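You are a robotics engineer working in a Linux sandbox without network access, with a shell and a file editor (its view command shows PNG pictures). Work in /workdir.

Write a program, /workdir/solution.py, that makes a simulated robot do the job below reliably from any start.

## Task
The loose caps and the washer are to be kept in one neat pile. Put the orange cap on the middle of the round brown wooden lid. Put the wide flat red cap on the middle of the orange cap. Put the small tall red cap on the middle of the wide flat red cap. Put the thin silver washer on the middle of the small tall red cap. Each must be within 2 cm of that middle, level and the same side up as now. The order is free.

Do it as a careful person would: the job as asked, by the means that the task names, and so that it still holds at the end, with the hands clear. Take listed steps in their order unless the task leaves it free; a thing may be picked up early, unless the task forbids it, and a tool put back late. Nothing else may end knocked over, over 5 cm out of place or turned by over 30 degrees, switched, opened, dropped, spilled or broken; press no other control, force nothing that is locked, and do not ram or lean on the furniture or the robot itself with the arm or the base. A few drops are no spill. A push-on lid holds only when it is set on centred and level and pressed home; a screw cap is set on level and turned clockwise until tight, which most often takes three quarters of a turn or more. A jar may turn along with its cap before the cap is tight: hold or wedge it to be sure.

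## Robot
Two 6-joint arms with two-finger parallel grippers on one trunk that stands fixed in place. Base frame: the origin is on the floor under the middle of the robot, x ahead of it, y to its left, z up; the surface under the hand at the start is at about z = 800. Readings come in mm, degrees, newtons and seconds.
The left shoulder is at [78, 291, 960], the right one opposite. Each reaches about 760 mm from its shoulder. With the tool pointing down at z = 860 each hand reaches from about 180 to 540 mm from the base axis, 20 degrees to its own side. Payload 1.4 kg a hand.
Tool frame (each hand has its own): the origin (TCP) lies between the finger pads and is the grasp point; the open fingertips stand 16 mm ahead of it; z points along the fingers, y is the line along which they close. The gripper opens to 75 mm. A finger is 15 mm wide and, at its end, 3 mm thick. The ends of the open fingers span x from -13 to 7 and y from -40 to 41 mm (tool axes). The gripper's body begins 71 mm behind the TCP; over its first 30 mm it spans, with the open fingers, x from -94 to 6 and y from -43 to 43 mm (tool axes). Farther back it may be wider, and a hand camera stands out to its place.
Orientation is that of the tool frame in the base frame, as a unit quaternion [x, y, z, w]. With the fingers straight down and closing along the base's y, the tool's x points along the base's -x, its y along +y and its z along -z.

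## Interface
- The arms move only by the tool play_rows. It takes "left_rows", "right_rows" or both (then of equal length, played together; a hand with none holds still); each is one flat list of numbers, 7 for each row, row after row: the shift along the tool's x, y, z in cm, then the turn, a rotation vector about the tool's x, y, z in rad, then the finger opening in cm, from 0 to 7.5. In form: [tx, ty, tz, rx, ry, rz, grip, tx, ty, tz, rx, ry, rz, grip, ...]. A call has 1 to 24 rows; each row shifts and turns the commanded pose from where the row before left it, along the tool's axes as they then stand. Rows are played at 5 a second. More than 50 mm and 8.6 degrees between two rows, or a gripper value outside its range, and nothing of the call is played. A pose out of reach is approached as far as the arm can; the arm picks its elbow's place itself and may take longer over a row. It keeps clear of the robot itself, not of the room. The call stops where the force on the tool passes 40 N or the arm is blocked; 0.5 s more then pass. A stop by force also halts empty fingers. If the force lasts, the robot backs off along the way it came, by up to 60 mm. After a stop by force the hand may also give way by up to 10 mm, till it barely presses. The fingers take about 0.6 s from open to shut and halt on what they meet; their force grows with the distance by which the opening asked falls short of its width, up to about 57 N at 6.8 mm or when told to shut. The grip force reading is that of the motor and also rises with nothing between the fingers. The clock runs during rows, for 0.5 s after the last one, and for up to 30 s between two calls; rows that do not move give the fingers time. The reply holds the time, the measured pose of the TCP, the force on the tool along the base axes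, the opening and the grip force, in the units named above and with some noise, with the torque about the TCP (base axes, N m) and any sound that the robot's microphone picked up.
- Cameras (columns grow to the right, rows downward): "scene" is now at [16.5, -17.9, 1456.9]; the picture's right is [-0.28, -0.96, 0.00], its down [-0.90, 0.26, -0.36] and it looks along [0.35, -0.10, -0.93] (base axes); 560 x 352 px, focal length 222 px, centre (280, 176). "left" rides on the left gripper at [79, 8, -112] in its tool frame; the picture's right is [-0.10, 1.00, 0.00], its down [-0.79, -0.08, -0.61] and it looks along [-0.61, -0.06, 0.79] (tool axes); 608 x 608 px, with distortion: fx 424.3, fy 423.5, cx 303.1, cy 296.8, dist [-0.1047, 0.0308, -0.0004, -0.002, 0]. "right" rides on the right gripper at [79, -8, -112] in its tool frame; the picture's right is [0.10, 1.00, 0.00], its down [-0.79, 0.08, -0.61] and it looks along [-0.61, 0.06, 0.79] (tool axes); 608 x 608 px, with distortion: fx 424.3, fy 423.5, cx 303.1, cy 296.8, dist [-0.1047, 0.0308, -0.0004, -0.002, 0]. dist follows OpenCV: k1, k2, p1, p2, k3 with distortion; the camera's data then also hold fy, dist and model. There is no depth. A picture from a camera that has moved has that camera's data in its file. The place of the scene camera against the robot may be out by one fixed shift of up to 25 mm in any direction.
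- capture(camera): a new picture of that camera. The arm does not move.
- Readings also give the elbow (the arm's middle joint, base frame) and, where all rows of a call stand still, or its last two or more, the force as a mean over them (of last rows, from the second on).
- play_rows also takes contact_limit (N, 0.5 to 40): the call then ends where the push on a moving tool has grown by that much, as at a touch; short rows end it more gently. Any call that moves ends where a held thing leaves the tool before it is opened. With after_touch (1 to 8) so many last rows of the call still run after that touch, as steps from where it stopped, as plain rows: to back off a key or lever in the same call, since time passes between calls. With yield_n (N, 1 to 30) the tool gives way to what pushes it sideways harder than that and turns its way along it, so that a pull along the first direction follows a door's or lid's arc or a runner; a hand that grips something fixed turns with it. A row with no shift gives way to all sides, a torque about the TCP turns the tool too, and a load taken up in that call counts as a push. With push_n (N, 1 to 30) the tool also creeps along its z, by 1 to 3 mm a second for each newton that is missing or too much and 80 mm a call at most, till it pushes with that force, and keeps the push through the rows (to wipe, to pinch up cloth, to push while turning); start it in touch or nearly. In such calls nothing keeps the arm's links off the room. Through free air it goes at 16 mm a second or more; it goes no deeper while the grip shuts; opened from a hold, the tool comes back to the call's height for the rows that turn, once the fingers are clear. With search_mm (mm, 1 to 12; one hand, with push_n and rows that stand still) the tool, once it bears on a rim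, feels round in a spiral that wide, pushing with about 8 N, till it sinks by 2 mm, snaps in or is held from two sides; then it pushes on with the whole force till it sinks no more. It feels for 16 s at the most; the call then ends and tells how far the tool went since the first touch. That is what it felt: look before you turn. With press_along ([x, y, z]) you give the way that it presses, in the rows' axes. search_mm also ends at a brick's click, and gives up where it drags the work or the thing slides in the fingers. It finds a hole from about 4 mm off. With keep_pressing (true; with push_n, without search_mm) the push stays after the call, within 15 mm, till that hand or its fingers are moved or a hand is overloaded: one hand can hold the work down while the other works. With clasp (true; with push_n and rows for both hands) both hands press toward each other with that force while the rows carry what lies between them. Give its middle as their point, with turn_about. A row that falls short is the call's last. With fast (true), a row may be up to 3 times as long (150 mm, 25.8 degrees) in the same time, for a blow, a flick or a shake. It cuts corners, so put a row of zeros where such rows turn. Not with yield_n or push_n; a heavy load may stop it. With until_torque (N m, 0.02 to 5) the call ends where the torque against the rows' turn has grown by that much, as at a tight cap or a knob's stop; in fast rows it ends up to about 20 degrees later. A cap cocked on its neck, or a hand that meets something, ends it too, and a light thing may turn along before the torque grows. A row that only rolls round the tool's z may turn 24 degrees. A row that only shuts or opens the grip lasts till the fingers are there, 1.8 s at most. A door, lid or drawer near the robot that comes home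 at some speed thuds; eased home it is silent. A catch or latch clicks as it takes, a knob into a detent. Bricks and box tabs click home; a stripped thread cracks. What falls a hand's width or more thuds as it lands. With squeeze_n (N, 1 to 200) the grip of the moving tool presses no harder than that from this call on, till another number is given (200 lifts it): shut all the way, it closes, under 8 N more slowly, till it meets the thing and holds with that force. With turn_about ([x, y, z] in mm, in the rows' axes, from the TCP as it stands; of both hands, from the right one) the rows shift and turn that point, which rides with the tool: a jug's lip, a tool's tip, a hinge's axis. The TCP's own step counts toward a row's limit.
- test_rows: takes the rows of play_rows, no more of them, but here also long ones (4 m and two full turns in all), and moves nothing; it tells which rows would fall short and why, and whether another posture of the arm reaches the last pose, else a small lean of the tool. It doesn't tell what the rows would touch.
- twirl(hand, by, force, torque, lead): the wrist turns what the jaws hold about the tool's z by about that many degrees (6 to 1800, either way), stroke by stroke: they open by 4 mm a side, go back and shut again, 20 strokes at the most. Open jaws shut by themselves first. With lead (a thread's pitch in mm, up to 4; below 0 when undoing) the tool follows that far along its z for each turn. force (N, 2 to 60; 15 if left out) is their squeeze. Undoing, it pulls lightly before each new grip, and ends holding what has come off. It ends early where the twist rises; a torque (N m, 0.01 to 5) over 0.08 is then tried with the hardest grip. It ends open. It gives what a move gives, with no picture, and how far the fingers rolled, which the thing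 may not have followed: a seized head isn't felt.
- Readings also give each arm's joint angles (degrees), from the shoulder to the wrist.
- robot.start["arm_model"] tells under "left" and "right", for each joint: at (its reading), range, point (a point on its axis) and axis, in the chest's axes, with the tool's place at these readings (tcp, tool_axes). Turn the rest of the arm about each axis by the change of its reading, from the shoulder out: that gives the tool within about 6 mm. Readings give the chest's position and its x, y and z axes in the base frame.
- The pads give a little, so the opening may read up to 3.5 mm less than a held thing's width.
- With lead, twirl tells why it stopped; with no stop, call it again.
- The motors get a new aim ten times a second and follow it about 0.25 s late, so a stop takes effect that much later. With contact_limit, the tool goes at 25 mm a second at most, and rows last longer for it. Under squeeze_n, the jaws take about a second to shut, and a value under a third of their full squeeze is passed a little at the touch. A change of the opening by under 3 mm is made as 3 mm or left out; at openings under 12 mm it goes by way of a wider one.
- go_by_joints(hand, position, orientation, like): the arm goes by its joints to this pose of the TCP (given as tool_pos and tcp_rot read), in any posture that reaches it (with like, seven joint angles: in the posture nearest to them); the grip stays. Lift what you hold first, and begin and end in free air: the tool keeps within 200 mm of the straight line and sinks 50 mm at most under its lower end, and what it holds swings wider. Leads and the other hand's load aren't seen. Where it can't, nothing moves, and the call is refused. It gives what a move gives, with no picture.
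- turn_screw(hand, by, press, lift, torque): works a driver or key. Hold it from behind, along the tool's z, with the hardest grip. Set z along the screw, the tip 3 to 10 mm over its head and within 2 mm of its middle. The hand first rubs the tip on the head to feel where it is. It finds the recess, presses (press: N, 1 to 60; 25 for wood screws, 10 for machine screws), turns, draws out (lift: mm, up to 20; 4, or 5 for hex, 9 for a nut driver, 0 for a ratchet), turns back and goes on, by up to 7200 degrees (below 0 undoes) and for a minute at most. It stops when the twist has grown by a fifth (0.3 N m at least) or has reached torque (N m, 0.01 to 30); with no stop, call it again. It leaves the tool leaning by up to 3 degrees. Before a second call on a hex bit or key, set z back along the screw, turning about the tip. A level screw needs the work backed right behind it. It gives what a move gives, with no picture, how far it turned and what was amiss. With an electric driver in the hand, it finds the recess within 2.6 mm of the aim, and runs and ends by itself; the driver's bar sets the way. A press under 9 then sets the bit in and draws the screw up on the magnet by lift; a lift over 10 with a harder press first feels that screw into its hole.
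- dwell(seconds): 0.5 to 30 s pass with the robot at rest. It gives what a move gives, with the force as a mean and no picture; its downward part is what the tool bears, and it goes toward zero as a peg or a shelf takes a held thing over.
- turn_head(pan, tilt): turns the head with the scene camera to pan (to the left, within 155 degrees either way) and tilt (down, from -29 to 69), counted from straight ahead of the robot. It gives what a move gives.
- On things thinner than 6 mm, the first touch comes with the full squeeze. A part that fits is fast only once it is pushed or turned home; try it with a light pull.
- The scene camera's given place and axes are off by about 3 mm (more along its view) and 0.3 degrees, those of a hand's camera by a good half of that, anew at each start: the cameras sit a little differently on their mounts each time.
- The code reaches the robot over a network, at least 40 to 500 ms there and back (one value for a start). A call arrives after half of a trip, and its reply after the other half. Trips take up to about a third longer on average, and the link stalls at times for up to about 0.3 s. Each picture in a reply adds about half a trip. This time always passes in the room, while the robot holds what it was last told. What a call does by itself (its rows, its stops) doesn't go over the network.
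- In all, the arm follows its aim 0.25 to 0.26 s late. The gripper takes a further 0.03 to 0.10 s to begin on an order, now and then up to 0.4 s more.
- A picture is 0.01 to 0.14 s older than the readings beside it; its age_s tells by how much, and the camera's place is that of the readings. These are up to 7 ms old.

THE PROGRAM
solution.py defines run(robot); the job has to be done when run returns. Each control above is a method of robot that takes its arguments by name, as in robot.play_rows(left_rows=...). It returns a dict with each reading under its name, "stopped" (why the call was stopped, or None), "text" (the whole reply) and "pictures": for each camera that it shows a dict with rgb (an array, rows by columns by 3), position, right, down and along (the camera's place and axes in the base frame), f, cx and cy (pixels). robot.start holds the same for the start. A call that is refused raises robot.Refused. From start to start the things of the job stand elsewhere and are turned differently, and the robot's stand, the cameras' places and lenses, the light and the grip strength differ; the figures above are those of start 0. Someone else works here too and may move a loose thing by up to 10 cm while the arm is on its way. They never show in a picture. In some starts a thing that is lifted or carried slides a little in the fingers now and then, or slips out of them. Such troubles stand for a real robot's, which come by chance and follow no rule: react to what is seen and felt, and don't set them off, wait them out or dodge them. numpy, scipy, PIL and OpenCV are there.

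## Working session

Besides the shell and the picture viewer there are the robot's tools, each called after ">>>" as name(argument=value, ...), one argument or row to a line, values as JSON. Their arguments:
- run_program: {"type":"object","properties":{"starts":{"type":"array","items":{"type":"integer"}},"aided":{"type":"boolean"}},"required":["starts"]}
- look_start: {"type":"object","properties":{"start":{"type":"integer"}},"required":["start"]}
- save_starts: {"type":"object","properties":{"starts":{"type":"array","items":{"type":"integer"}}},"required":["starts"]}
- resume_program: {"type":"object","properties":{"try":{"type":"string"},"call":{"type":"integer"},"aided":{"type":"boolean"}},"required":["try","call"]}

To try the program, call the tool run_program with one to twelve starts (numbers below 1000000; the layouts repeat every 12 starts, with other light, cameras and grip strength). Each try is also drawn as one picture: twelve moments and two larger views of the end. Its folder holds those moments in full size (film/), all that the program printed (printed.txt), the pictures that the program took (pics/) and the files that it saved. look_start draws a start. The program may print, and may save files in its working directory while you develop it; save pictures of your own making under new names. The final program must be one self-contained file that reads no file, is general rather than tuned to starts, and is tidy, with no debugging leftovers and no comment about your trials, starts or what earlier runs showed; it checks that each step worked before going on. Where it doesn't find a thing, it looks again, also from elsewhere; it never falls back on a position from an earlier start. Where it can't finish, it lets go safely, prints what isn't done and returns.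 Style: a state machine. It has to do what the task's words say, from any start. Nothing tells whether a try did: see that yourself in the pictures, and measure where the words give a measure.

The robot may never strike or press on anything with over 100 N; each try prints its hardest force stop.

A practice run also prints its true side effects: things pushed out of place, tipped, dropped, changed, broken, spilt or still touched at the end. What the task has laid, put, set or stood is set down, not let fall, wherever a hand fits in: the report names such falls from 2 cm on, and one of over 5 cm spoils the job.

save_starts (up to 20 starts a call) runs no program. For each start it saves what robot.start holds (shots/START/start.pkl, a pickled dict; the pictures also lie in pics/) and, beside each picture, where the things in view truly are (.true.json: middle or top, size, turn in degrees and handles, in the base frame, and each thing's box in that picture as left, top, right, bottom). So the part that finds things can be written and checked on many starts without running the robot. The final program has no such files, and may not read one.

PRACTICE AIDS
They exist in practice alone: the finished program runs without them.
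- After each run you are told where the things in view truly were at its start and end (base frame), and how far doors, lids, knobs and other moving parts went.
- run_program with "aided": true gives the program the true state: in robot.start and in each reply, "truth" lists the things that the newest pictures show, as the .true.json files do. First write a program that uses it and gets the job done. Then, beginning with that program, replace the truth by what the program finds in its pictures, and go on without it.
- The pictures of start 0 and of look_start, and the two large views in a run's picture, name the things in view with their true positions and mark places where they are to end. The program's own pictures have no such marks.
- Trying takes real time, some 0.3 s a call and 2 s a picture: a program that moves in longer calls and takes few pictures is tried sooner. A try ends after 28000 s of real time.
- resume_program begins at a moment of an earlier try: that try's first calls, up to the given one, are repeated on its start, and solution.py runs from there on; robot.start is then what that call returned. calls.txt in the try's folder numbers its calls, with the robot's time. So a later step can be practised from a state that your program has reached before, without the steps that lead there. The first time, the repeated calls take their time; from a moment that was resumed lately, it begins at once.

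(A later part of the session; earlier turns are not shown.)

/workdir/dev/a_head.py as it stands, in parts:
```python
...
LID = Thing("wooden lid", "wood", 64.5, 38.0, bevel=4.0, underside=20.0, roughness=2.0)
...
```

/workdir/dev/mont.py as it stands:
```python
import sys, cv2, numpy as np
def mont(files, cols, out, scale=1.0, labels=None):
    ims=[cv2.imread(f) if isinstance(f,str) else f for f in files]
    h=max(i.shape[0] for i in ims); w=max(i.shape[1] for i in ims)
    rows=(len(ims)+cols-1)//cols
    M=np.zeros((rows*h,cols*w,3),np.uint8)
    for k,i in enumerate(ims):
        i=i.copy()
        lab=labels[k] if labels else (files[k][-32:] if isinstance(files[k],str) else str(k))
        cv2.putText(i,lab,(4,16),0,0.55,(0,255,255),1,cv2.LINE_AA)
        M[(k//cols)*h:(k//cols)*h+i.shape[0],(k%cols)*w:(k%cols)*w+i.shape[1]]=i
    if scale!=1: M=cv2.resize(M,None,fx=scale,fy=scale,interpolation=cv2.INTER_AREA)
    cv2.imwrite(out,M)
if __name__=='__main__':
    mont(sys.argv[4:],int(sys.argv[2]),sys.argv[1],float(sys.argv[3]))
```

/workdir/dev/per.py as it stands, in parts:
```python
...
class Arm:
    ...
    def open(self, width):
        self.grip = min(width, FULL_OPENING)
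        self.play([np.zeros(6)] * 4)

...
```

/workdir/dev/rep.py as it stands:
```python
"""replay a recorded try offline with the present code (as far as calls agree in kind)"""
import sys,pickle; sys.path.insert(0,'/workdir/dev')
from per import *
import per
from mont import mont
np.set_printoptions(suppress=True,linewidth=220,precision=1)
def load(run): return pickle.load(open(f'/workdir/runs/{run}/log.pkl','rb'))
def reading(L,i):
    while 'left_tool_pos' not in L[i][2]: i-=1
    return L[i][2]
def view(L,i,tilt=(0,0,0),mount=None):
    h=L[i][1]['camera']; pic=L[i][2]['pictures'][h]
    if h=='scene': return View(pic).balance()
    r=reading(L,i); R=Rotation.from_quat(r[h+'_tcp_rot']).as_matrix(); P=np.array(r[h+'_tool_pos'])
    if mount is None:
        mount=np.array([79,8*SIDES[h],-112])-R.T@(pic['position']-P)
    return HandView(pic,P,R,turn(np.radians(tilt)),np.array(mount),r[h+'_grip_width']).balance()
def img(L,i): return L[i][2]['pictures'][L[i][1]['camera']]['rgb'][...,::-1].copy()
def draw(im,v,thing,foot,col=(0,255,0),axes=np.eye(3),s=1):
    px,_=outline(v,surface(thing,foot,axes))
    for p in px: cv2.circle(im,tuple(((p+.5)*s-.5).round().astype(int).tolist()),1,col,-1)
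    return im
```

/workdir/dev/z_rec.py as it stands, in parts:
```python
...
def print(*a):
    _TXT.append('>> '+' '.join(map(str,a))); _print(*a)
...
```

```bash
cd /workdir; grep -v "^      err" runs/007_start1/trace.txt | cut -c1-170 | head -230
```

```text
  #1 t4.3 l n18 [248.4, 430.2, 1000.6] w 75.0 gf 0.1 Fz -2.4 
  #2 t7.7 r n13 [248.9, -430.3, 998.2] w 75.0 gf 0.0 Fz -1.9 
  #3 turn_head {'pan': 0, 'tilt': 60}
  #4 capture {'camera': 'scene'}
== SURVEY -> CHOOSE [orange cap]
== CHOOSE -> APPROACH [orange cap]
    plan right lean 15 yaw 23.6
  #5 t16.0 r n17 [476.7, -155.2, 958.6] w 75.0 gf 0.0 Fz -1.8 
  #6 capture {'camera': 'right'}
    fit orange [507.5 -92.8 800.8] d [1.5 1.2 0.8] 1.00 1.00
  #7 t18.1 r n4 [494.9, -98.2, 910.4] w 75.0 gf 0.0 Fz -2.8 
  #8 capture {'camera': 'right'}
    tilt True [-2.6  0.4  0. ] mount [0.6 1.6 1.9]
    fit orange [500.9 -96.6 798.4] d [ 4.4  1.2 -2.4] 1.00 1.00
    plan right lean 10 yaw 24.8
== APPROACH -> GRASP [orange cap]
  #9 t21.1 r n5 [496.8, -100.5, 871.6] w 75.0 gf 0.0 Fz -0.4 
  #10 capture {'camera': 'right'}
    fit orange [501.5 -99.  798.6] d [3.6 0.6 0.2] 1.00 1.00
  #11 t22.5 r n1 [501.4, -99.0, 870.2] w 75.0 gf 0.0 Fz 0.3 
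  #12 capture {'camera': 'right'}
    fit orange [501.4 -98.6 799.1] d [2.9 0.4 0.5] 1.00 1.00
  #13 t24.7 r n4 [500.2, -99.1, 848.7] w 75.0 gf 0.1 Fz 0.9 
  #14 t26.3 r n4 [500.4, -99.3, 828.9] w 75.0 gf 0.1 Fz 0.8 
  #15 t29.0 r n6 [499.5, -99.4, 826.8] w 62.5 gf 7.1 Fz 2.0 
  #16 t30.4 r n3 [499.6, -98.4, 850.1] w 63.3 gf 11.0 Fz -3.0 
  #17 capture {'camera': 'right'}
    fit orange [503.  -96.2 820.2] d [ 1.7  1.3 -2.3] 0.50 0.77
    load True [ 0.9  0.5 30.2]
== GRASP -> CARRY [orange cap]
  #18 t34.7 r n15 [321.0, -144.3, 919.3] w 62.5 gf 7.6 Fz 0.3 
  #19 capture {'camera': 'right'}
    fit orange [ 324.9 -141.3  887.6] d [ 0.4  0.3 -1.9] 0.50 0.78
    load True [ 0.8  0.5 32.1]
    fit wooden [ 298.9 -147.8  799.6] d [ 5.9  0.2 -0.4] 0.46 1.00
== CARRY -> SET_DOWN [orange cap]
  #20 t37.1 r n5 [294.9, -150.9, 885.4] w 62.5 gf 7.7 Fz 1.6 
  #21 capture {'camera': 'right'}
    fit orange [ 298.4 -147.8  854.6] d [-0.3  0.1  0.9] 0.57 0.87
    load True [ 0.8  0.8 31.2]
    fit wooden [ 298.  -148.7  798.9] d [-4.9 -1.9 -0.7] 0.71 1.00
  #22 t39.1 r n3 [294.3, -152.5, 870.8] w 62.5 gf 7.0 Fz 1.5 
  #23 t40.0 r n1 [294.1, -152.9, 866.3] w 62.5 gf 7.8 Fz 2.0 
  #24 t41.0 r n1 [294.3, -152.4, 862.8] w 62.5 gf 7.8 Fz 3.3 
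  #25 t42.0 r n1 [294.4, -152.3, 862.5] w 62.5 gf 7.4 Fz 6.2 
  #26 t43.0 r n1 [294.7, -152.7, 862.8] w 62.5 gf 7.3 Fz 3.0 
  #27 t44.7 r n4 [293.8, -152.7, 861.3] w 75.0 gf 0.0 Fz 1.2 
  #28 t46.7 r n6 [294.5, -152.4, 914.0] w 75.0 gf 0.0 Fz -2.1 
== SET_DOWN -> INSPECT [orange cap]
  #29 t48.1 r n3 [257.0, -173.8, 946.4] w 75.0 gf 0.1 Fz 1.4 
  #30 capture {'camera': 'right'}
    fit orange [ 297.6 -152.6  834.5] d [ 5.3  3.  -2.5] 1.00 1.00
    fit wooden [ 299.4 -150.8  796.9] d [2.1 3.9 0.4] 0.79 1.00
>> orange cap: 3 mm from the middle
== INSPECT -> CHOOSE [orange cap]
== CHOOSE -> APPROACH [wide flat red cap]
    plan left lean 30 yaw -21.0
  #31 t53.6 r n17 [251.6, -429.4, 997.2] w 75.0 gf 0.0 Fz 0.1 
  #32 t57.4 l n15 [408.4, 204.3, 922.2] w 69.9 gf 0.1 Fz -1.0 
  #33 capture {'camera': 'left'}
    fit flat [446.5 149.8 795.6] d [ 3.5 -2.2 -4.4] 1.00 1.00
  #34 t59.5 l n4 [431.1, 156.6, 868.6] w 69.9 gf 0.0 Fz 0.5 
  #35 capture {'camera': 'left'}
    tilt True [-0.8  0.3  0. ] mount [ 1.4 -1.6  2. ]
    fit flat [443.2 146.5 795.6] d [1.7 1.8 0.1] 1.00 1.00
    plan left lean 30 yaw -21.8
== APPROACH -> GRASP [wide flat red cap]
  #36 t62.0 l n4 [437.8, 146.9, 834.9] w 69.9 gf 0.1 Fz 1.3 
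  #37 capture {'camera': 'left'}
    fit flat [443.1 147.1 796.9] d [-0.   0.6  1.2] 1.00 1.00
  #38 t63.5 l n1 [439.3, 149.1, 836.0] w 69.9 gf 0.2 Fz 0.9 
  #39 capture {'camera': 'left'}
    fit flat [443.8 149.  796.9] d [ 0.7 -1.2  0. ] 1.00 1.00
  #40 t65.4 l n3 [440.6, 149.4, 822.0] w 69.9 gf 0.0 Fz 1.3 
  #41 t66.3 l n1 [441.5, 148.9, 816.9] w 69.9 gf 0.1 Fz 2.0 
  #42 t67.3 l n1 [441.5, 149.1, 816.6] w 69.9 gf 0.2 Fz 5.4 
  #43 t68.3 l n1 [441.6, 149.1, 816.4] w 69.9 gf 0.1 Fz 8.2 
  #44 t69.3 l n1 [441.5, 149.1, 816.9] w 69.9 gf 0.0 Fz 3.4 
  #45 t70.3 l n1 [441.2, 150.2, 817.2] w 69.9 gf 0.0 Fz -2.6 
  #46 t73.5 l n6 [441.3, 150.4, 819.1] w 51.9 gf 15.1 Fz -0.1 
  #47 t74.8 l n3 [440.4, 149.7, 840.9] w 51.9 gf 15.1 Fz -1.3 
  #48 capture {'camera': 'left'}
    fit flat [443.8 148.4 819.3] d [ 0.8 -0.2 -3. ] 0.81 1.00
    load True [ 7.5  0.1 20.6]
== GRASP -> CARRY [wide flat red cap]
  #49 t80.9 l n24 [303.6, -154.1, 950.5] w 51.9 gf 15.2 Fz -4.2 
  #50 t82.0 l n2 [302.7, -158.5, 950.9] w 51.9 gf 14.9 Fz -2.4 
  #51 capture {'camera': 'left'}
    fit flat [ 304.2 -161.6  930.2] d [-0.6  0.2  0.8] 0.79 1.00
    load True [ 7.5 -0.3 19.6]
    fit orange [ 298.6 -159.5  838.6] d [-1.   0.1  4.1] 0.71 0.94
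    fit wooden [ 300.5 -153.2  801. ] d [-2.9 13.5  0. ] 0.26 1.00
== CARRY -> SET_DOWN [wide flat red cap]
  #52 t84.1 l n4 [298.6, -156.4, 917.9] w 51.9 gf 14.9 Fz 1.1 
  #53 capture {'camera': 'left'}
    fit flat [ 300.1 -160.2  896.7] d [ 0.2 -0.9 -0.4] 0.81 1.00
    load True [ 6.9 -0.5 20.4]
    fit orange [ 298.4 -159.8  839.2] d [ 1.7 -4.2  0.6] 0.67 0.92
    fit wooden [ 299.1 -151.   801.9] d [-4.1  1.   0.2] 0.39 1.00
  #54 t85.8 l n2 [295.0, -155.8, 906.7] w 51.9 gf 15.5 Fz 1.3 
  #55 t86.8 l n1 [295.1, -156.2, 905.4] w 51.9 gf 15.3 Fz 1.4 
  #56 t88.0 l n1 [297.2, -159.3, 904.3] w 51.9 gf 15.3 Fz -0.6 
  #57 t89.0 l n1 [296.3, -158.3, 905.1] w 51.9 gf 14.9 Fz -1.3 
  #58 t90.7 l n4 [295.5, -157.1, 904.6] w 63.8 gf 0.1 Fz 0.1 
  #59 t92.1 l n3 [295.3, -156.5, 934.5] w 63.8 gf 0.1 Fz -2.1 
== SET_DOWN -> INSPECT [wide flat red cap]
  #60 t93.5 l n3 [273.9, -119.4, 961.4] w 74.9 gf 0.1 Fz 2.5 
  #61 capture {'camera': 'left'}
    fit orange [ 300.8 -162.8  838.4] d [-0.5 -6.1 -0.8] 0.68 0.94
    fit wooden [ 300.1 -150.4  801.4] d [-4.4  9.6  0.4] 0.50 1.00
    fit flat [ 298.1 -162.3  883.6] d [ 0.8 -2.7 -0.8] 1.00 1.00
>> wide flat red cap: 3 mm from the middle
== INSPECT -> CHOOSE [wide flat red cap]
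== CHOOSE -> APPROACH [small tall red cap]
    plan right lean 25 yaw 38.1
  #62 t100.4 l n24 [249.9, 421.8, 997.8] w 74.9 gf 0.0 Fz -1.3 
  #63 t101.6 l n2 [249.2, 429.3, 999.1] w 74.9 gf 0.1 Fz -2.8 
  #64 t106.8 r n22 [469.4, -24.1, 934.7] w 57.0 gf 0.0 Fz -2.0 
  #65 capture {'camera': 'right'}
    fit tall [483.5  47.9 799.3] d [ 1.5  0.9 -0.7] 1.00 1.00
  #66 t108.8 r n4 [470.4, 35.0, 885.2] w 57.0 gf 0.0 Fz -0.5 
  #67 capture {'camera': 'right'}
    tilt True [-3.3 -0.4  0.8] mount [0.5 1.6 1.8]
    fit tall [481.1  45.3 800.3] d [-0.4 -0.6  1. ] 1.00 1.00
    plan right lean 20 yaw 39.3
== APPROACH -> GRASP [small tall red cap]
  #68 t111.5 r n4 [482.4, 45.2, 849.2] w 57.0 gf 0.1 Fz -1.1 
  #69 capture {'camera': 'right'}
    fit tall [481.1  44.9 800.3] d [-0.  -0.4  0. ] 1.00 1.00
  #70 t113.6 r n4 [477.6, 42.4, 821.9] w 57.0 gf 0.0 Fz 1.4 
  #71 t114.7 r n1 [478.1, 43.4, 822.4] w 57.0 gf 0.1 Fz -1.8 
  #72 t118.0 r n6 [479.2, 44.9, 825.1] w 38.8 gf 14.2 Fz -0.2 
  #73 t119.4 r n3 [478.7, 45.8, 848.1] w 38.8 gf 14.9 Fz -3.7 
  #74 capture {'camera': 'right'}
    fit tall [479.1  46.7 824.2] d [-0.5 -0.   0.9] 0.69 1.00
    load True [ 7.3  0.3 22.8]
== GRASP -> CARRY [small tall red cap]
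  #75 t124.9 r n21 [304.5, -159.1, 971.1] w 38.8 gf 14.5 Fz 1.6 
  #76 capture {'camera': 'right'}
    fit tall [ 305.3 -158.   947.1] d [-0.1  0.2 -0.1] 0.71 1.00
    load True [ 7.2  0.5 22.9]
    fit orange [ 298.5 -154.3  836.1] d [ 1.6  3.5 -2.4] 0.51 1.00
    fit wooden [ 300.1 -149.9  799.2] d [-6.7 -5.   0.1] 0.39 1.00
    fit flat [ 296.7 -151.5  880. ] d [ 0.9  2.3 -1.2] 1.00 1.00
== CARRY -> SET_DOWN [small tall red cap]
  #77 t127.2 r n5 [296.0, -150.2, 929.2] w 38.8 gf 15.2 Fz 1.4 
  #78 capture {'camera': 'right'}
    fit tall [ 296.8 -149.2  905.6] d [0.3 0.1 0.4] 0.29 1.00
    load False [ 7.2  0.5 22.9]
    fit orange [ 297.6 -153.4  836.3] d [1.2 3.  0.2] 0.69 1.00
    fit wooden [ 297.8 -149.6  799.6] d [-1.5  5.4  0.2] 0.47 1.00
    fit flat [ 296.1 -150.5  880.4] d [-2.7  0.1  0.2] 0.67 1.00
  #79 t128.9 r n2 [295.5, -152.5, 919.3] w 38.8 gf 14.6 Fz 0.4 
  #80 t129.9 r n1 [295.5, -152.0, 915.7] w 38.8 gf 14.3 Fz 1.6 
  #81 t131.1 r n1 [295.2, -151.5, 915.6] w 38.8 gf 14.7 Fz 7.5 
  #82 t132.0 r n1 [295.6, -152.3, 915.9] w 38.8 gf 14.8 Fz -0.5 
  #83 t133.8 r n4 [294.8, -152.7, 915.4] w 51.7 gf 0.1 Fz -1.3 
  #84 t135.4 r n4 [295.7, -152.4, 952.3] w 51.7 gf 0.0 Fz -2.4 
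== SET_DOWN -> INSPECT [small tall red cap]
  #85 t136.8 r n3 [255.4, -173.2, 977.1] w 74.7 gf 0.0 Fz 0.0 
  #86 capture {'camera': 'right'}
    fit orange [ 299.  -155.5  835.5] d [ 1.4  0.8 -0.8] 0.71 1.00
    fit wooden [ 298.9 -151.1  799.1] d [-3.3 -5.4  0.3] 0.81 1.00
    fit flat [ 297.9 -152.6  879.3] d [ 0.4 -3.  -0.3] 0.64 1.00
    fit tall [ 296.9 -152.7  891.4] d [ 2.3  0.9 -0.5] 0.39 1.00
>> small tall red cap: 1 mm from the middle
== INSPECT -> CHOOSE [small tall red cap]
== CHOOSE -> APPROACH [washer]
    plan right lean 0 yaw 74.8
  #87 t141.9 r n15 [445.5, -155.5, 914.1] w 41.6 gf 0.0 Fz -1.4 
  #88 capture {'camera': 'right'}
    fit washer [ 524.8 -157.6  810. ] d [-3.2 -3.6 10. ] 0.58 0.58
    fit washer [ 528.1 -133.9  796.4] d [ 2.1  4.1 -3.6] 0.51 0.51
    fit washer [ 490.5 -160.1  800.1] d [0.5 1.9 0.1] 0.28 0.28
    fit washer [ 432.5 -158.3  791.4] d [ 0.5 -0.3 -8.6] 0.33 0.33
>> washer: not where it was expected
== APPROACH -> SURVEY [washer]
  #89 t148.2 r n24 [270.4, -404.3, 992.2] w 74.7 gf 0.1 Fz 2.7 
  #90 t150.2 r n6 [251.6, -429.2, 1002.2] w 74.7 gf 0.1 Fz -2.1 
  #91 turn_head {'pan': 0, 'tilt': 60}
  #92 capture {'camera': 'scene'}
== SURVEY -> CHOOSE [washer]
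== CHOOSE -> APPROACH [washer]
    plan left lean 30 yaw 7.0
  #93 t156.8 l n14 [533.4, 393.3, 917.6] w 38.8 gf 0.0 Fz -0.6 
  #94 capture {'camera': 'left'}
    fit washer [722.2 504.8 781.7] d [ 28.2  12.8 -18.3] 0.56 0.56
    fit washer [686.7 364.6 809. ] d [-15.3   0.6   9. ] 0.47 0.58
    fit washer [577.9 469.8 815.6] d [-16.1 -10.2  15.6] 0.64 0.64
    fit washer [631.  365.6 824.2] d [-39.   -4.4  24.2] 0.59 0.59
>> washer: not where it was expected
== APPROACH -> SURVEY [washer]
  #95 t161.2 l n14 [250.0, 428.4, 998.8] w 74.9 gf 0.1 Fz 0.5 
  #96 turn_head {'pan': 0, 'tilt': 60}
  #97 capture {'camera': 'scene'}
== SURVEY -> CHOOSE [washer]
== CHOOSE -> APPROACH [washer]
    plan None
>> washer: not where it was expected
== APPROACH -> SURVEY [washer]
  #98 turn_head {'pan': 0, 'tilt': 60}
  #99 capture {'camera': 'scene'}
== SURVEY -> SEARCH [washer]
  #100 t170.6 r n14 [182.4, -251.9, 979.6] w 74.7 gf 0.0 Fz 1.1 
  #101 capture {'camera': 'right'}
    fit washer [391.5 -92.8 799.7] d [ 2.5 -0.8 -0.3] 0.49 0.49
    fit washer [ 403.  -164.3  807.6] d [-10.   -2.3   7.6] 0.46 0.46
    fit washer [ 314.5 -204.   885.4] d [-2.7 -6.7  3.8] 0.31 0.31
    fit washer [ 366.9 -179.1  835.2] d [ 1.5  3.5 -1.9] 0.40 0.40
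  #102 t173.9 r n8 [206.6, -147.8, 977.5] w 74.7 gf 0.0 Fz -0.5 
  #103 capture {'camera': 'right'}
    fit washer [ 413.4 -155.6  797.9] d [ 0.4  0.4 -2.1] 0.48 0.48
    fit washer [ 364.6 -114.9  782.9] d [ 15.6   7.1 -17.1] 0.29 0.29
    fit washer [ 265.6 -169.8  890.8] d [ 2.7  1.9 -0.8] 0.47 0.47
    fit washer [ 317.4 -181.5  897.4] d [-3.5 -5.9  5.8] 0.35 0.35
    fit washer [ 272.5 -176.5  888.7] d [-0.3  3.2 -3. ] 0.55 0.55
    fit washer [ 302.9 -148.   892.1] d [-1.9  1.6  0.5] 0.27 0.33
    fit washer [ 272.7 -166.2  881.4] d [ 1.5  1.1 -0.1] 0.48 0.48
    fit washer [ 332.7 -176.4  883. ] d [-0.5 -5.1  1.5] 0.28 0.28
    fit washer [ 278.4 -174.3  881.8] d [-2.8  1.   0.3] 0.56 0.56
    fit washer [ 313.1 -143.3  882. ] d [-2.1  2.1  0.5] 0.32 0.38
    fit washer [ 372.8 -166.2  834.1] d [ 1.5  0.3 -3. ] 0.37 0.37
    fit washer [ 330.8 -166.7  838.2] d [-6.6 -0.1  1.1] 0.40 0.40
    fit washer [ 356.5 -120.3  838. ] d [-0.9  0.3  1. ] 0.34 0.37
  #104 t178.0 r n10 [319.5, -236.9, 980.3] w 74.7 gf 0.1 Fz -2.4 
  #105 capture {'camera': 'right'}
    fit washer [427.4 -91.6 794.3] d [ 6.4  4.4 -5.7] 1.00 1.00
== SEARCH -> CHOOSE [washer]
== CHOOSE -> APPROACH [washer]
    plan right lean 0 yaw 74.6
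```

View /workdir/runs/007_start1/film.png

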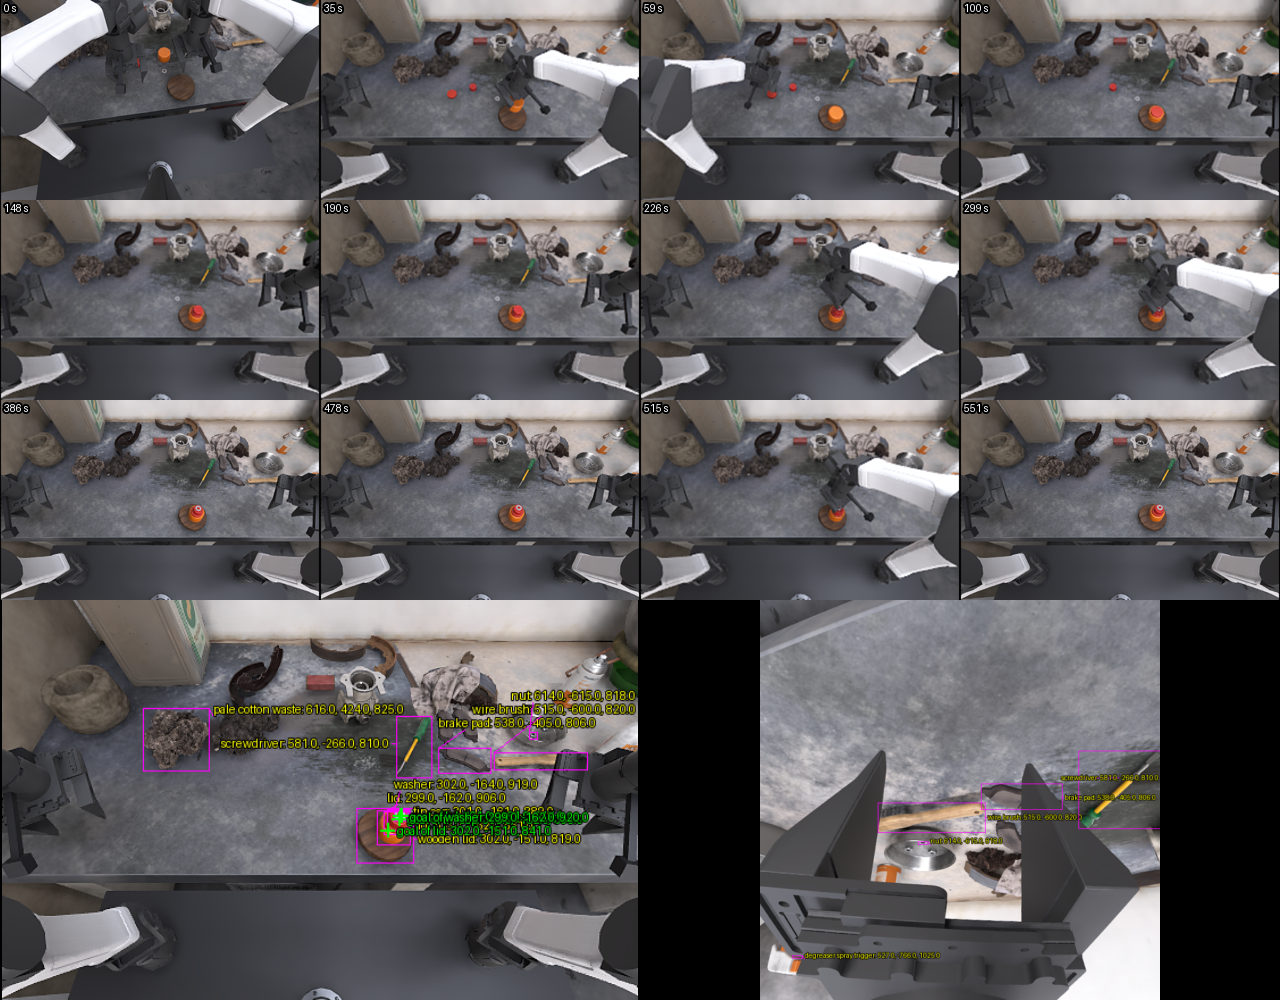

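```bash
cd /workdir; python3 - <<'E'
import sys; sys.path.insert(0,'dev')
from rep import *
L=load('007_start1'); out=[]
for i,t,m,f in ((19,(-2.6,.4,0),(0.6,1.6,1.9),[298.9,-147.8,799.6]),(21,(-2.6,.4,0),(0.6,1.6,1.9),[298,-148.7,798.9]),(30,(-2.6,.4,0),(0.6,1.6,1.9),[299.4,-150.8,796.9]),(61,(-.8,.3,0),(1.4,-1.6,2),[300.1,-150.4,801.4]),(86,(-3,0,0),(0.6,1.6,1.9),[298.9,-151.1,799.1])):
    v=view(L,i,t,m); im=img(L,i); draw(im,v,LID,np.array(f)); out.append(im)
out.append(img(L,88))
mont(out,3,'dev/m1.png',0.9)
E
```

```text
(no output)
```

View /workdir/dev/m1.png

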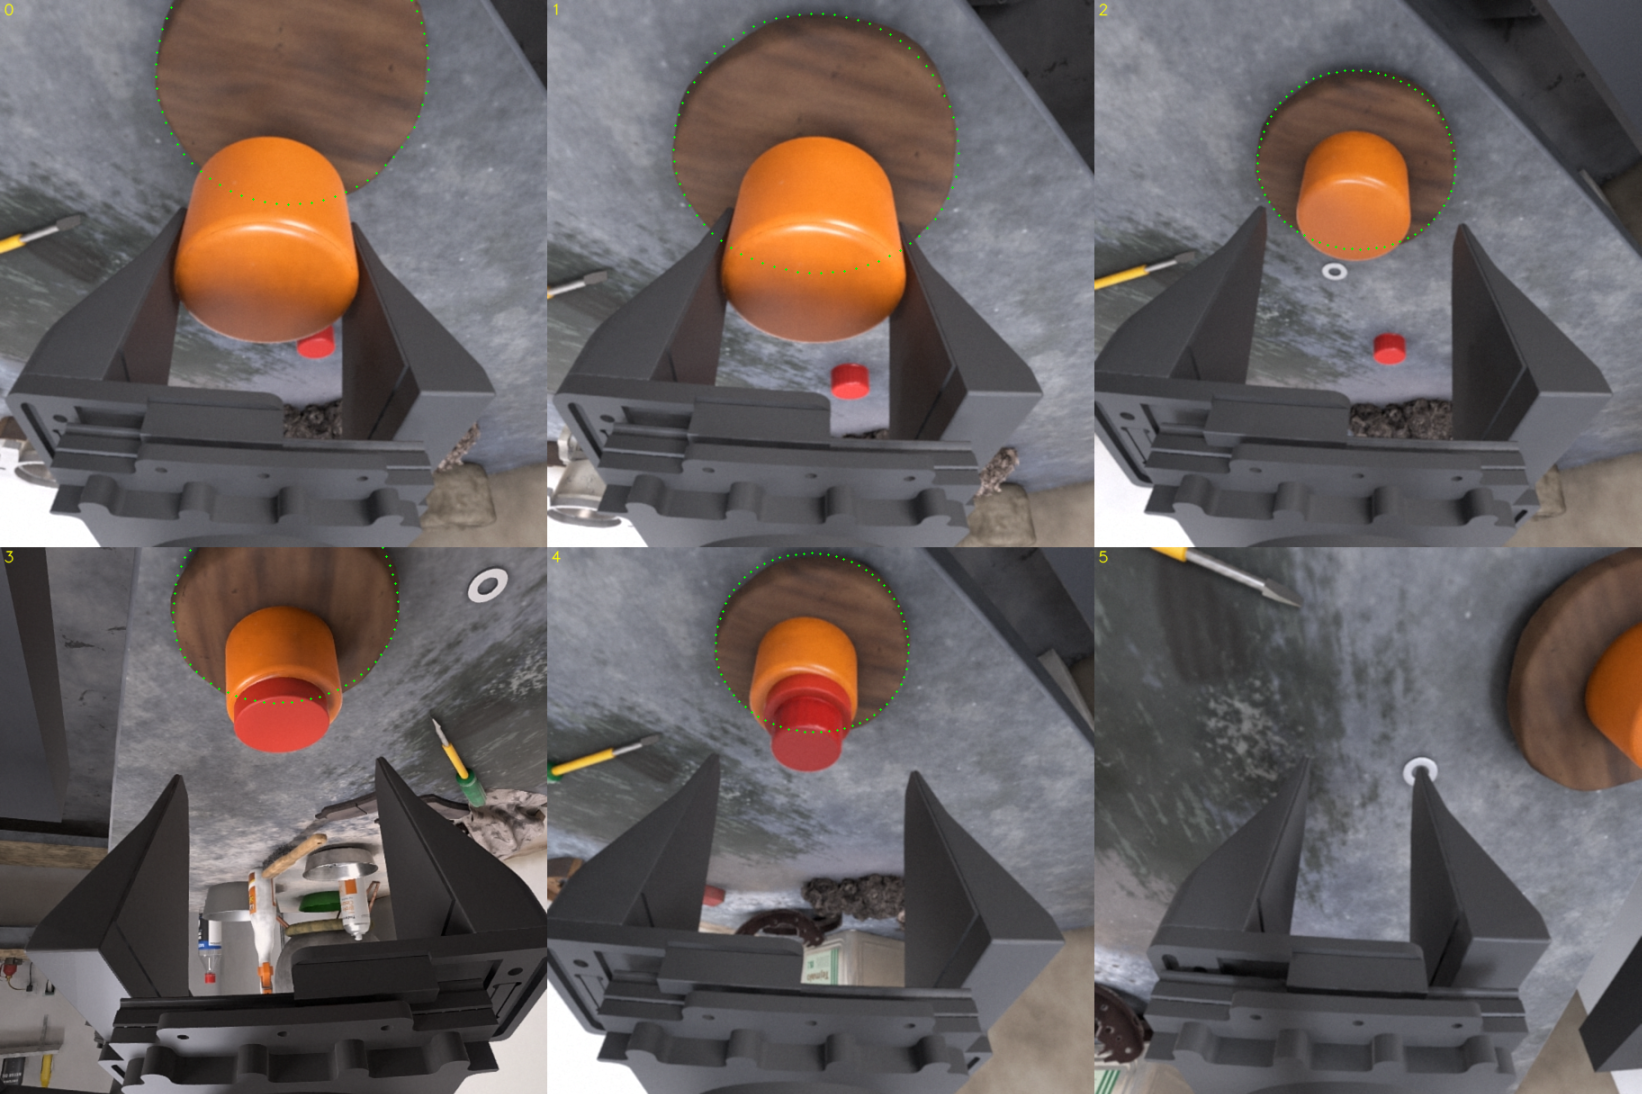

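```bash
cd /workdir; cat > dev/tl.py <<'E'
import sys,pickle,numpy as np
N={130:'LID',66:'ORANGE',53:'FLAT',40:'TALL',24:'WASHER'}
for run in sys.argv[1:]:
    L=pickle.load(open(f'/workdir/runs/{run}/log.pkl','rb')); last={}; print(run)
    for i,(n,k,o) in enumerate(L):
        for t in o.get('truth') or []:
            if t['name'] in('lid','wooden lid','tin cap','washer') and int(t['size'][0]) in N:
                nm=N[int(t['size'][0])]; st=(*t['centre'],t.get('tilt'),t['yaw'])
                if nm not in last or np.abs(np.subtract(st,last[nm]))[:4].max()>=1:
                    print(f'  #{i} {nm}',st); last[nm]=st
E
python3 dev/tl.py 007_start1 | head -70
```

```text
007_start1
  #0 ORANGE (500.0, -100.0, 823.0, 0, -90.0)
  #0 LID (302.0, -151.0, 819.0, 0, 26.0)
  #0 FLAT (440.0, 150.0, 806.0, 0, -90.0)
  #0 TALL (480.0, 40.0, 811.0, 0, -90.0)
  #0 WASHER (416.0, -89.0, 801.0, 0, -38.0)
  #15 ORANGE (500.0, -99.0, 823.0, 0, -90.0)
  #16 ORANGE (501.0, -99.0, 845.0, 0, -90.0)
  #18 ORANGE (324.0, -147.0, 917.0, 1, -85.0)
  #20 ORANGE (299.0, -154.0, 883.0, 1, -84.0)
  #21 ORANGE (298.0, -154.0, 883.0, 1, -84.0)
  #22 ORANGE (298.0, -155.0, 869.0, 1, -84.0)
  #23 ORANGE (298.0, -155.0, 864.0, 1, -84.0)
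  #24 ORANGE (298.0, -155.0, 861.0, 0, -84.0)
  #47 FLAT (439.0, 151.0, 828.0, 0, -90.0)
  #49 FLAT (303.0, -152.0, 935.0, 1, -129.0)
  #50 FLAT (303.0, -157.0, 935.0, 1, -130.0)
  #52 FLAT (299.0, -154.0, 902.0, 1, -130.0)
  #54 FLAT (295.0, -153.0, 891.0, 1, -130.0)
  #55 ORANGE (298.0, -156.0, 861.0, 0, -84.0)
  #55 FLAT (295.0, -154.0, 889.0, 0, -130.0)
  #56 ORANGE (300.0, -159.0, 860.0, 0, -84.0)
  #56 FLAT (297.0, -158.0, 889.0, 0, -130.0)
  #57 ORANGE (299.0, -158.0, 860.0, 0, -84.0)
  #57 FLAT (296.0, -157.0, 889.0, 0, -130.0)
  #58 ORANGE (299.0, -158.0, 861.0, 0, -84.0)
  #72 TALL (478.0, 41.0, 812.0, 0, -90.0)
  #73 TALL (478.0, 41.0, 834.0, 1, -90.0)
  #75 TALL (304.0, -163.0, 961.0, 1, -99.0)
  #77 TALL (296.0, -155.0, 919.0, 0, -99.0)
  #79 TALL (295.0, -157.0, 910.0, 0, -99.0)
  #80 TALL (295.0, -156.0, 906.0, 0, -99.0)
  #81 FLAT (296.0, -156.0, 889.0, 0, -130.0)
  #82 TALL (295.0, -157.0, 906.0, 0, -99.0)
  #126 WASHER (415.0, -89.0, 801.0, 0, -38.0)
  #127 WASHER (415.0, -89.0, 826.0, 0, -38.0)
  #129 WASHER (306.0, -150.0, 965.0, 0, -75.0)
  #131 WASHER (296.0, -157.0, 930.0, 0, -76.0)
  #132 WASHER (296.0, -157.0, 930.0, 1, -76.0)
  #133 WASHER (296.0, -155.0, 920.0, 1, -76.0)
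  #134 WASHER (296.0, -155.0, 919.0, 0, -76.0)
  #153 ORANGE (301.0, -160.0, 861.0, 0, -84.0)
  #153 FLAT (298.0, -158.0, 889.0, 0, -134.0)
  #153 TALL (294.0, -155.0, 907.0, 1, -101.0)
  #153 WASHER (297.0, -154.0, 919.0, 1, -78.0)
  #154 TALL (294.0, -155.0, 930.0, 1, -101.0)
  #154 WASHER (297.0, -154.0, 942.0, 1, -78.0)
  #155 TALL (294.0, -155.0, 931.0, 1, -101.0)
  #155 WASHER (297.0, -154.0, 944.0, 1, -78.0)
  #156 TALL (303.0, -155.0, 957.0, 1, -102.0)
  #156 WASHER (305.0, -155.0, 970.0, 1, -78.0)
  #158 TALL (296.0, -158.0, 919.0, 1, -102.0)
  #158 WASHER (298.0, -157.0, 932.0, 1, -78.0)
  #159 WASHER (298.0, -157.0, 931.0, 1, -78.0)
  #160 TALL (297.0, -157.0, 909.0, 1, -102.0)
  #160 WASHER (299.0, -157.0, 921.0, 1, -79.0)
  #161 TALL (297.0, -158.0, 907.0, 1, -102.0)
  #161 WASHER (299.0, -158.0, 919.0, 1, -79.0)
  #164 TALL (297.0, -158.0, 906.0, 0, -102.0)
  #164 WASHER (299.0, -158.0, 919.0, 0, -79.0)
  #179 FLAT (297.0, -157.0, 889.0, 0, -136.0)
  #179 WASHER (299.0, -157.0, 919.0, 0, -80.0)
  #212 TALL (296.0, -157.0, 907.0, 0, -103.0)
  #212 WASHER (298.0, -157.0, 919.0, 0, -80.0)
  #213 TALL (296.0, -157.0, 906.0, 0, -103.0)
  #241 FLAT (298.0, -159.0, 889.0, 0, -135.0)
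  #241 TALL (295.0, -156.0, 906.0, 0, -103.0)
  #241 WASHER (298.0, -156.0, 919.0, 0, -80.0)
  #242 TALL (295.0, -155.0, 929.0, 0, -103.0)
  #242 WASHER (298.0, -156.0, 942.0, 0, -80.0)
```

```bash
cd /workdir; grep -v "^      err" runs/007_start2/trace.txt | grep -v "^  #" | cut -c1-150 | sed -n 60,170p; grep -c "^  #" runs/007_start2/trace.txt;  grep "^==" runs/007_start2/trace.txt | uniq -c | tail -40
```

```text
    load True [ 5.8 -0.2 20.1]
== GRASP -> CARRY [small tall red cap]
    fit tall [322.5  10.6 948.2] d [-0.7 -0.4  0.2] 0.56 0.87
    load True [ 5.9 -1.  19.8]
    fit orange [319.8  17.2 839.1] d [-3.5 -1.7  1.4] 0.50 1.00
    fit wooden [322.6  20.5 802.3] d [-6.4  9.9  0.1] 0.38 0.96
    fit flat [318.9  16.9 883.6] d [-0.  -0.3 -0. ] 1.00 1.00
== CARRY -> SET_DOWN [small tall red cap]
    fit tall [319.6  16.5 911.9] d [-0.1  0.1  0.1] 0.25 0.95
    load False [ 5.9 -1.  19.8]
    fit orange [321.   17.9 839.1] d [ 0.3 -3.4  0. ] 0.71 1.00
    fit wooden [322.8  22.2 802.4] d [-4.1  7.   0.1] 0.46 1.00
    fit flat [320.3  17.3 883.6] d [ 0.2 -3.2  0. ] 0.67 1.00
== SET_DOWN -> INSPECT [small tall red cap]
    fit orange [320.2  16.8 839. ] d [-0.8 -4.  -0.2] 0.71 1.00
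    fit wooden [320.8  22.7 802.5] d [1.8 4.5 0.2] 0.65 1.00
    fit flat [319.7  16.2 883.1] d [-2.8 -0.1 -0.4] 0.64 1.00
    fit tall [319.8  16.1 895.1] d [-0.2 -2.1 -0.7] 0.40 1.00
>> small tall red cap: 0 mm from the middle
== INSPECT -> CHOOSE [small tall red cap]
== CHOOSE -> APPROACH [washer]
    plan right lean 10 yaw 28.2
    fit washer [ 342.7 -138.   796.7] d [ 2.7  4.  -3.3] 0.92 1.00
    tilt True [-1.2  3.1 -0.9] mount [0.6 1.3 1.9]
    fit washer [ 345.3 -138.3  797.8] d [-1.4  1.7  1.1] 1.00 1.00
    plan right lean 10 yaw 29.5
== APPROACH -> GRASP [washer]
    fit washer [ 345.5 -140.1  798.3] d [-0.8 -2.7  0.6] 1.00 1.00
    fit washer [ 345.7 -139.9  822.4] d [ 0.4  0.9 -3.3] 0.81 1.00
    load True [ 1.5  0.6 19.4]
== GRASP -> CARRY [washer]
    fit washer [327.   26.1 965.3] d [ 0.4 -0.4  0.4] 0.60 0.74
    load True [ 1.5  0.  19.1]
    fit orange [317.   38.8 836.1] d [ 3.8  4.9 -2.9] 0.69 1.00
    fit wooden [317.6  40.3 800. ] d [-9.  -4.3  0.3] 0.64 1.00
    fit flat [316.   39.8 880.1] d [ 2.5 -1.3 -0.1] 0.61 1.00
    fit tall [316.   39.8 892.2] d [-0.6 -1.2 -0.1] 0.31 1.00
== CARRY -> SET_DOWN [washer]
    fit washer [315.4  39.9 924.5] d [-0.1  0.  -0.9] 0.81 0.98
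    load True [ 1.7  0.1 19.9]
    fit orange [316.8  39.7 836.7] d [4.8 3.  0.6] 0.68 1.00
    fit wooden [316.7  40.9 800.7] d [-3.7 -3.3  0.2] 0.65 1.00
    fit flat [316.1  40.9 880.5] d [ 3.3  0.1 -0.2] 0.64 1.00
== SET_DOWN -> INSPECT [washer]
    fit orange [315.7  41.1 837.2] d [-1.1  1.3  0.5] 0.69 0.96
    fit wooden [315.5  42.  801.4] d [-0.2  5.8  0.1] 0.82 1.00
    fit flat [315.   42.4 880.8] d [ 3.   0.1 -0.2] 0.62 1.00
    fit washer [317.1  45.5 916.4] d [-0.1 -0.4  1.2] 1.00 1.00
>> small tall red cap: not seen in the pile
== INSPECT -> SURVEY [washer]
== SURVEY -> CHOOSE [washer]
== CHOOSE -> APPROACH [small tall red cap]
    plan left lean 15 yaw -45.4
    fit tall [329.8 -36.3 806.1] d [-1.9  6.7  6.1] 0.39 0.39
    fit tall [351.8 -24.1 803.2] d [-0.9  0.9  3.2] 0.40 0.40
    fit tall [348.7 -62.  807.1] d [1.9 4.9 7.1] 0.26 0.29
    fit tall [317.9  17.1 892.6] d [-1.1 -2.3 -0.4] 0.38 0.71
    tilt True [-0.4  2.2 -0.4] mount [-0.4 -0.1  0.6]
    fit tall [320.6  15.2 891.9] d [-1.3 -2.9 -0.8] 0.44 0.68
== APPROACH -> APPROACH [small tall red cap]
    plan left lean 15 yaw -47.7
    fit tall [329.  -28.2 803.7] d [0.1 3.7 3.7] 0.33 0.33
    fit tall [343.  -15.1 803.4] d [-0.9  1.8  3.4] 0.32 0.32
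    fit tall [354.3 -17.7 806.5] d [-7.5 11.2  6.5] 0.28 0.28
    fit tall [362.5 -48.5 806.8] d [-2.4  7.4  6.8] 0.22 0.22
    fit tall [319.3  18.3 892.9] d [-2.7 -1.1 -0.2] 0.46 0.75
    tilt True [-0.4  2.2 -0.4] mount [-0.4 -0.1  0.6]
    fit tall [317.7  18.2 895.5] d [-2.5  1.9  2.6] 0.43 0.67
== APPROACH -> APPROACH [small tall red cap]
    plan left lean 15 yaw -47.4
    fit tall [328.7 -28.3 804. ] d [1.4 5.4 4. ] 0.28 0.28
    fit tall [350.8 -17.3 798.7] d [-3.4  1.4 -1.3] 0.33 0.33
    fit tall [361.4 -51.  806. ] d [-1.9  6.7  6. ] 0.22 0.22
    fit tall [319.5  18.2 892.5] d [-2.5 -1.2 -0.6] 0.46 0.75
    tilt True [-0.3  2.2 -0.5] mount [-0.4 -0.1  0.6]
    fit tall [319.5  15.9 892.5] d [-0.9 -3.3  0.1] 0.44 0.68
== APPROACH -> APPROACH [small tall red cap]
    plan left lean 15 yaw -47.4
    fit tall [329.5 -29.8 801.9] d [2.1 4.  1.9] 0.28 0.28
    fit tall [349.8 -15.7 799.7] d [ 4.3  0.1 -0.3] 0.31 0.31
    fit tall [350.6 -54.2 806.9] d [-0.8  6.6  6.9] 0.31 0.31
    fit tall [319.4  18.3 892.6] d [-2.5 -1.1 -0.5] 0.46 0.75
    tilt True [-0.1  2.1 -0.5] mount [-0.4 -0.1  0.6]
    fit tall [319.7  16.3 892.4] d [-0.7 -3.  -0.2] 0.46 0.72
    plan left lean 15 yaw -47.5
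== APPROACH -> GRASP [small tall red cap]
    fit tall [320.2  15.7 892.9] d [-2.5 -0.6  0.5] 0.43 0.66
== GRASP -> APPROACH [small tall red cap]
    plan left lean 15 yaw -47.5
    fit tall [329.  -26.8 803.1] d [1.2 2.9 3.1] 0.29 0.29
    fit tall [341.7 -13.7 803.2] d [-1.1  1.   3.2] 0.32 0.32
    fit tall [354.  -17.  806.3] d [-6.7  9.7  6.3] 0.25 0.25
    fit tall [361.5 -48.2 806.1] d [-2.3  5.5  6.1] 0.22 0.22
    fit tall [319.4  19.4 892.7] d [-2.5 -0.  -0.4] 0.46 0.77
    tilt True [-0.4  1.9 -0.5] mount [-0.4 -0.1  0.6]
    fit tall [319.7  15.9 892.6] d [-0.8 -1.4 -0. ] 0.46 0.70
    plan left lean 15 yaw -47.6
== APPROACH -> GRASP [small tall red cap]
    fit tall [320.2  14.9 892.7] d [-2.5 -1.1  0. ] 0.42 0.62
== GRASP -> APPROACH [small tall red cap]
    plan left lean 15 yaw -47.6
    fit tall [329.8 -29.5 801.2] d [2.2 3.6 1.2] 0.28 0.28
    fit tall [349.2 -13.5 802.9] d [3.5 1.5 2.9] 0.29 0.29
    fit tall [350.6 -53.9 806.4] d [-1.1  6.1  6.4] 0.32 0.32
    fit tall [360.9 -31.8 806.6] d [ 0.2 -1.7  6.6] 0.17 0.17
    fit tall [319.7  18.4 892.5] d [-2.3 -1.  -0.5] 0.46 0.75
    tilt True [-0.5  2.2 -0.4] mount [-0.4 -0.1  0.6]
    fit tall [319.2  16.4 893. ] d [-1.5 -0.   0.5] 0.44 0.70
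== APPROACH -> APPROACH [small tall red cap]
    plan left lean 15 yaw -47.3
    fit tall [335.2 -14.9 809.3] d [-1.4  6.7  9.3] 0.32 0.32
625
      1 == CHOOSE -> APPROACH [washer]
      1 == APPROACH -> GRASP [washer]
      1 == GRASP -> CARRY [washer]
      1 == CARRY -> SET_DOWN [washer]
      1 == SET_DOWN -> INSPECT [washer]
      1 == INSPECT -> SURVEY [washer]
      1 == SURVEY -> CHOOSE [washer]
      1 == CHOOSE -> APPROACH [small tall red cap]
      3 == APPROACH -> APPROACH [small tall red cap]
      1 == APPROACH -> GRASP [small tall red cap]
      1 == GRASP -> APPROACH [small tall red cap]
      1 == APPROACH -> GRASP [small tall red cap]
      1 == GRASP -> APPROACH [small tall red cap]
      4 == APPROACH -> APPROACH [small tall red cap]
      1 == APPROACH -> GRASP [small tall red cap]
      1 == GRASP -> CARRY [small tall red cap]
      1 == CARRY -> SET_DOWN [small tall red cap]
      1 == SET_DOWN -> INSPECT [small tall red cap]
      1 == INSPECT -> CHOOSE [small tall red cap]
      1 == CHOOSE -> APPROACH [washer]
      1 == APPROACH -> SURVEY [washer]
      1 == SURVEY -> SEARCH [washer]
      1 == SEARCH -> CHOOSE [washer]
      1 == CHOOSE -> APPROACH [washer]
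      1 == APPROACH -> GRASP [washer]
      1 == GRASP -> CARRY [washer]
      1 == CARRY -> SET_DOWN [washer]
      1 == SET_DOWN -> INSPECT [washer]
      1 == INSPECT -> SURVEY [washer]
      1 == SURVEY -> CHOOSE [washer]
      1 == CHOOSE -> APPROACH [small tall red cap]
      1 == APPROACH -> SURVEY [small tall red cap]
      1 == SURVEY -> SEARCH [small tall red cap]
      1 == SEARCH -> CHOOSE [small tall red cap]
      1 == CHOOSE -> APPROACH [small tall red cap]
      1 == APPROACH -> APPROACH [small tall red cap]
      1 == APPROACH -> GRASP [small tall red cap]
      1 == GRASP -> APPROACH [small tall red cap]
     98 == APPROACH -> APPROACH [small tall red cap]
      1 == FINISH -> DONE [small tall red cap]
```

```bash
cd /workdir; python3 - <<'E'
import pickle,numpy as np
from scipy.spatial.transform import Rotation as R
for st in range(4):
    L=pickle.load(open(f'runs/007_start{st}/log.pkl','rb')); last={}; s=''
    for i,(n,k,o) in enumerate(L):
        if n!='play_rows': continue
        h='left' if 'left_rows' in k else 'right'; p=np.array(o[h+'_tool_pos'])
        rows=np.reshape(k[h+'_rows'],(-1,7))
        d=R.from_quat(o[h+'_tcp_rot']).apply(rows[:,:3].sum(0))*10
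        if len(rows)==1 and d[2]<-3 and h in last and np.hypot(*d[:2])<2.5: s+=f' {last[h][2]-p[2]:.1f}({np.hypot(*(p-last[h])[:2]):.1f})'
        elif s and s[-1]!='|': s+=' |'
        last[h]=p
    print(st,s[:1500])
E
```

```text
0  3.3(0.1) 1.6(0.1) 0.6(0.3) | 4.9(0.7) 0.2(0.1) 0.2(0.1) | 4.2(0.3) 3.5(0.2) 1.3(0.2) 0.8(0.1) | 7.2(0.9) 0.5(0.3) 1.1(0.4) 0.6(0.2) | 4.5(2.5) 4.2(0.5) 0.5(0.1) 0.3(0.1) | 4.0(1.5) 1.4(1.3) 0.7(0.1) | 5.9(1.1) 1.2(0.4) 0.8(0.3) | 5.8(0.4) 1.5(0.4) 1.6(0.1) 0.9(1.3) | 1.0(0.6) 0.4(0.1) |
1  4.5(0.4) 3.5(0.5) 0.3(0.1) | 5.1(1.0) 0.3(0.2) 0.2(0.1) | 1.3(0.4) 1.1(3.7) | 3.6(0.5) 0.1(0.6) | 0.3(0.6) | 1.4(0.2) 0.1(0.1) | 5.0(1.8) | 2.6(1.0) 0.3(0.1) | 3.4(0.4) | 6.0(2.2) | 3.8(0.4) 2.0(0.8) 1.1(0.5) | 3.8(1.8) 1.1(0.5) 0.0(0.7) | 2.7(0.8) 2.1(0.9) 1.7(0.4) 0.8(0.1) |
2  3.8(0.3) 2.4(0.9) 1.1(1.0) | 0.2(0.2) | 2.3(0.6) 2.9(0.4) 0.7(0.4) | 4.1(0.5) 1.2(0.2) 1.3(0.1) | 2.7(1.1) 0.3(0.1) | 0.9(0.7) 0.2(0.1) | 3.0(0.7) | 4.6(0.4) 1.8(0.4) 1.2(0.1) | 3.2(0.6) 0.5(0.3) | 0.2(0.2) |
3  5.9(1.6) 0.5(0.1) 1.1(1.1) | 4.5(0.8) 2.3(0.6) 0.2(0.0) | 4.3(0.4) 2.5(0.7) 0.9(0.6) | 6.2(1.7) | 4.5(1.3) 1.0(0.4) 1.6(0.2) 0.8(0.8) | 6.6(2.4) 3.1(0.2) 1.9(0.7) 0.3(0.1) | 3.2(1.0) 1.4(1.0) 1.1(0.3) | 3.8(2.0) | 3.9(0.5) 1.0(0.2) 1.3(0.3) | 5.0(1.9) 3.7(1.0) 3.0(0.8) 0.4(0.4) | 3.3(0.4) 0.5(0.3) |
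```

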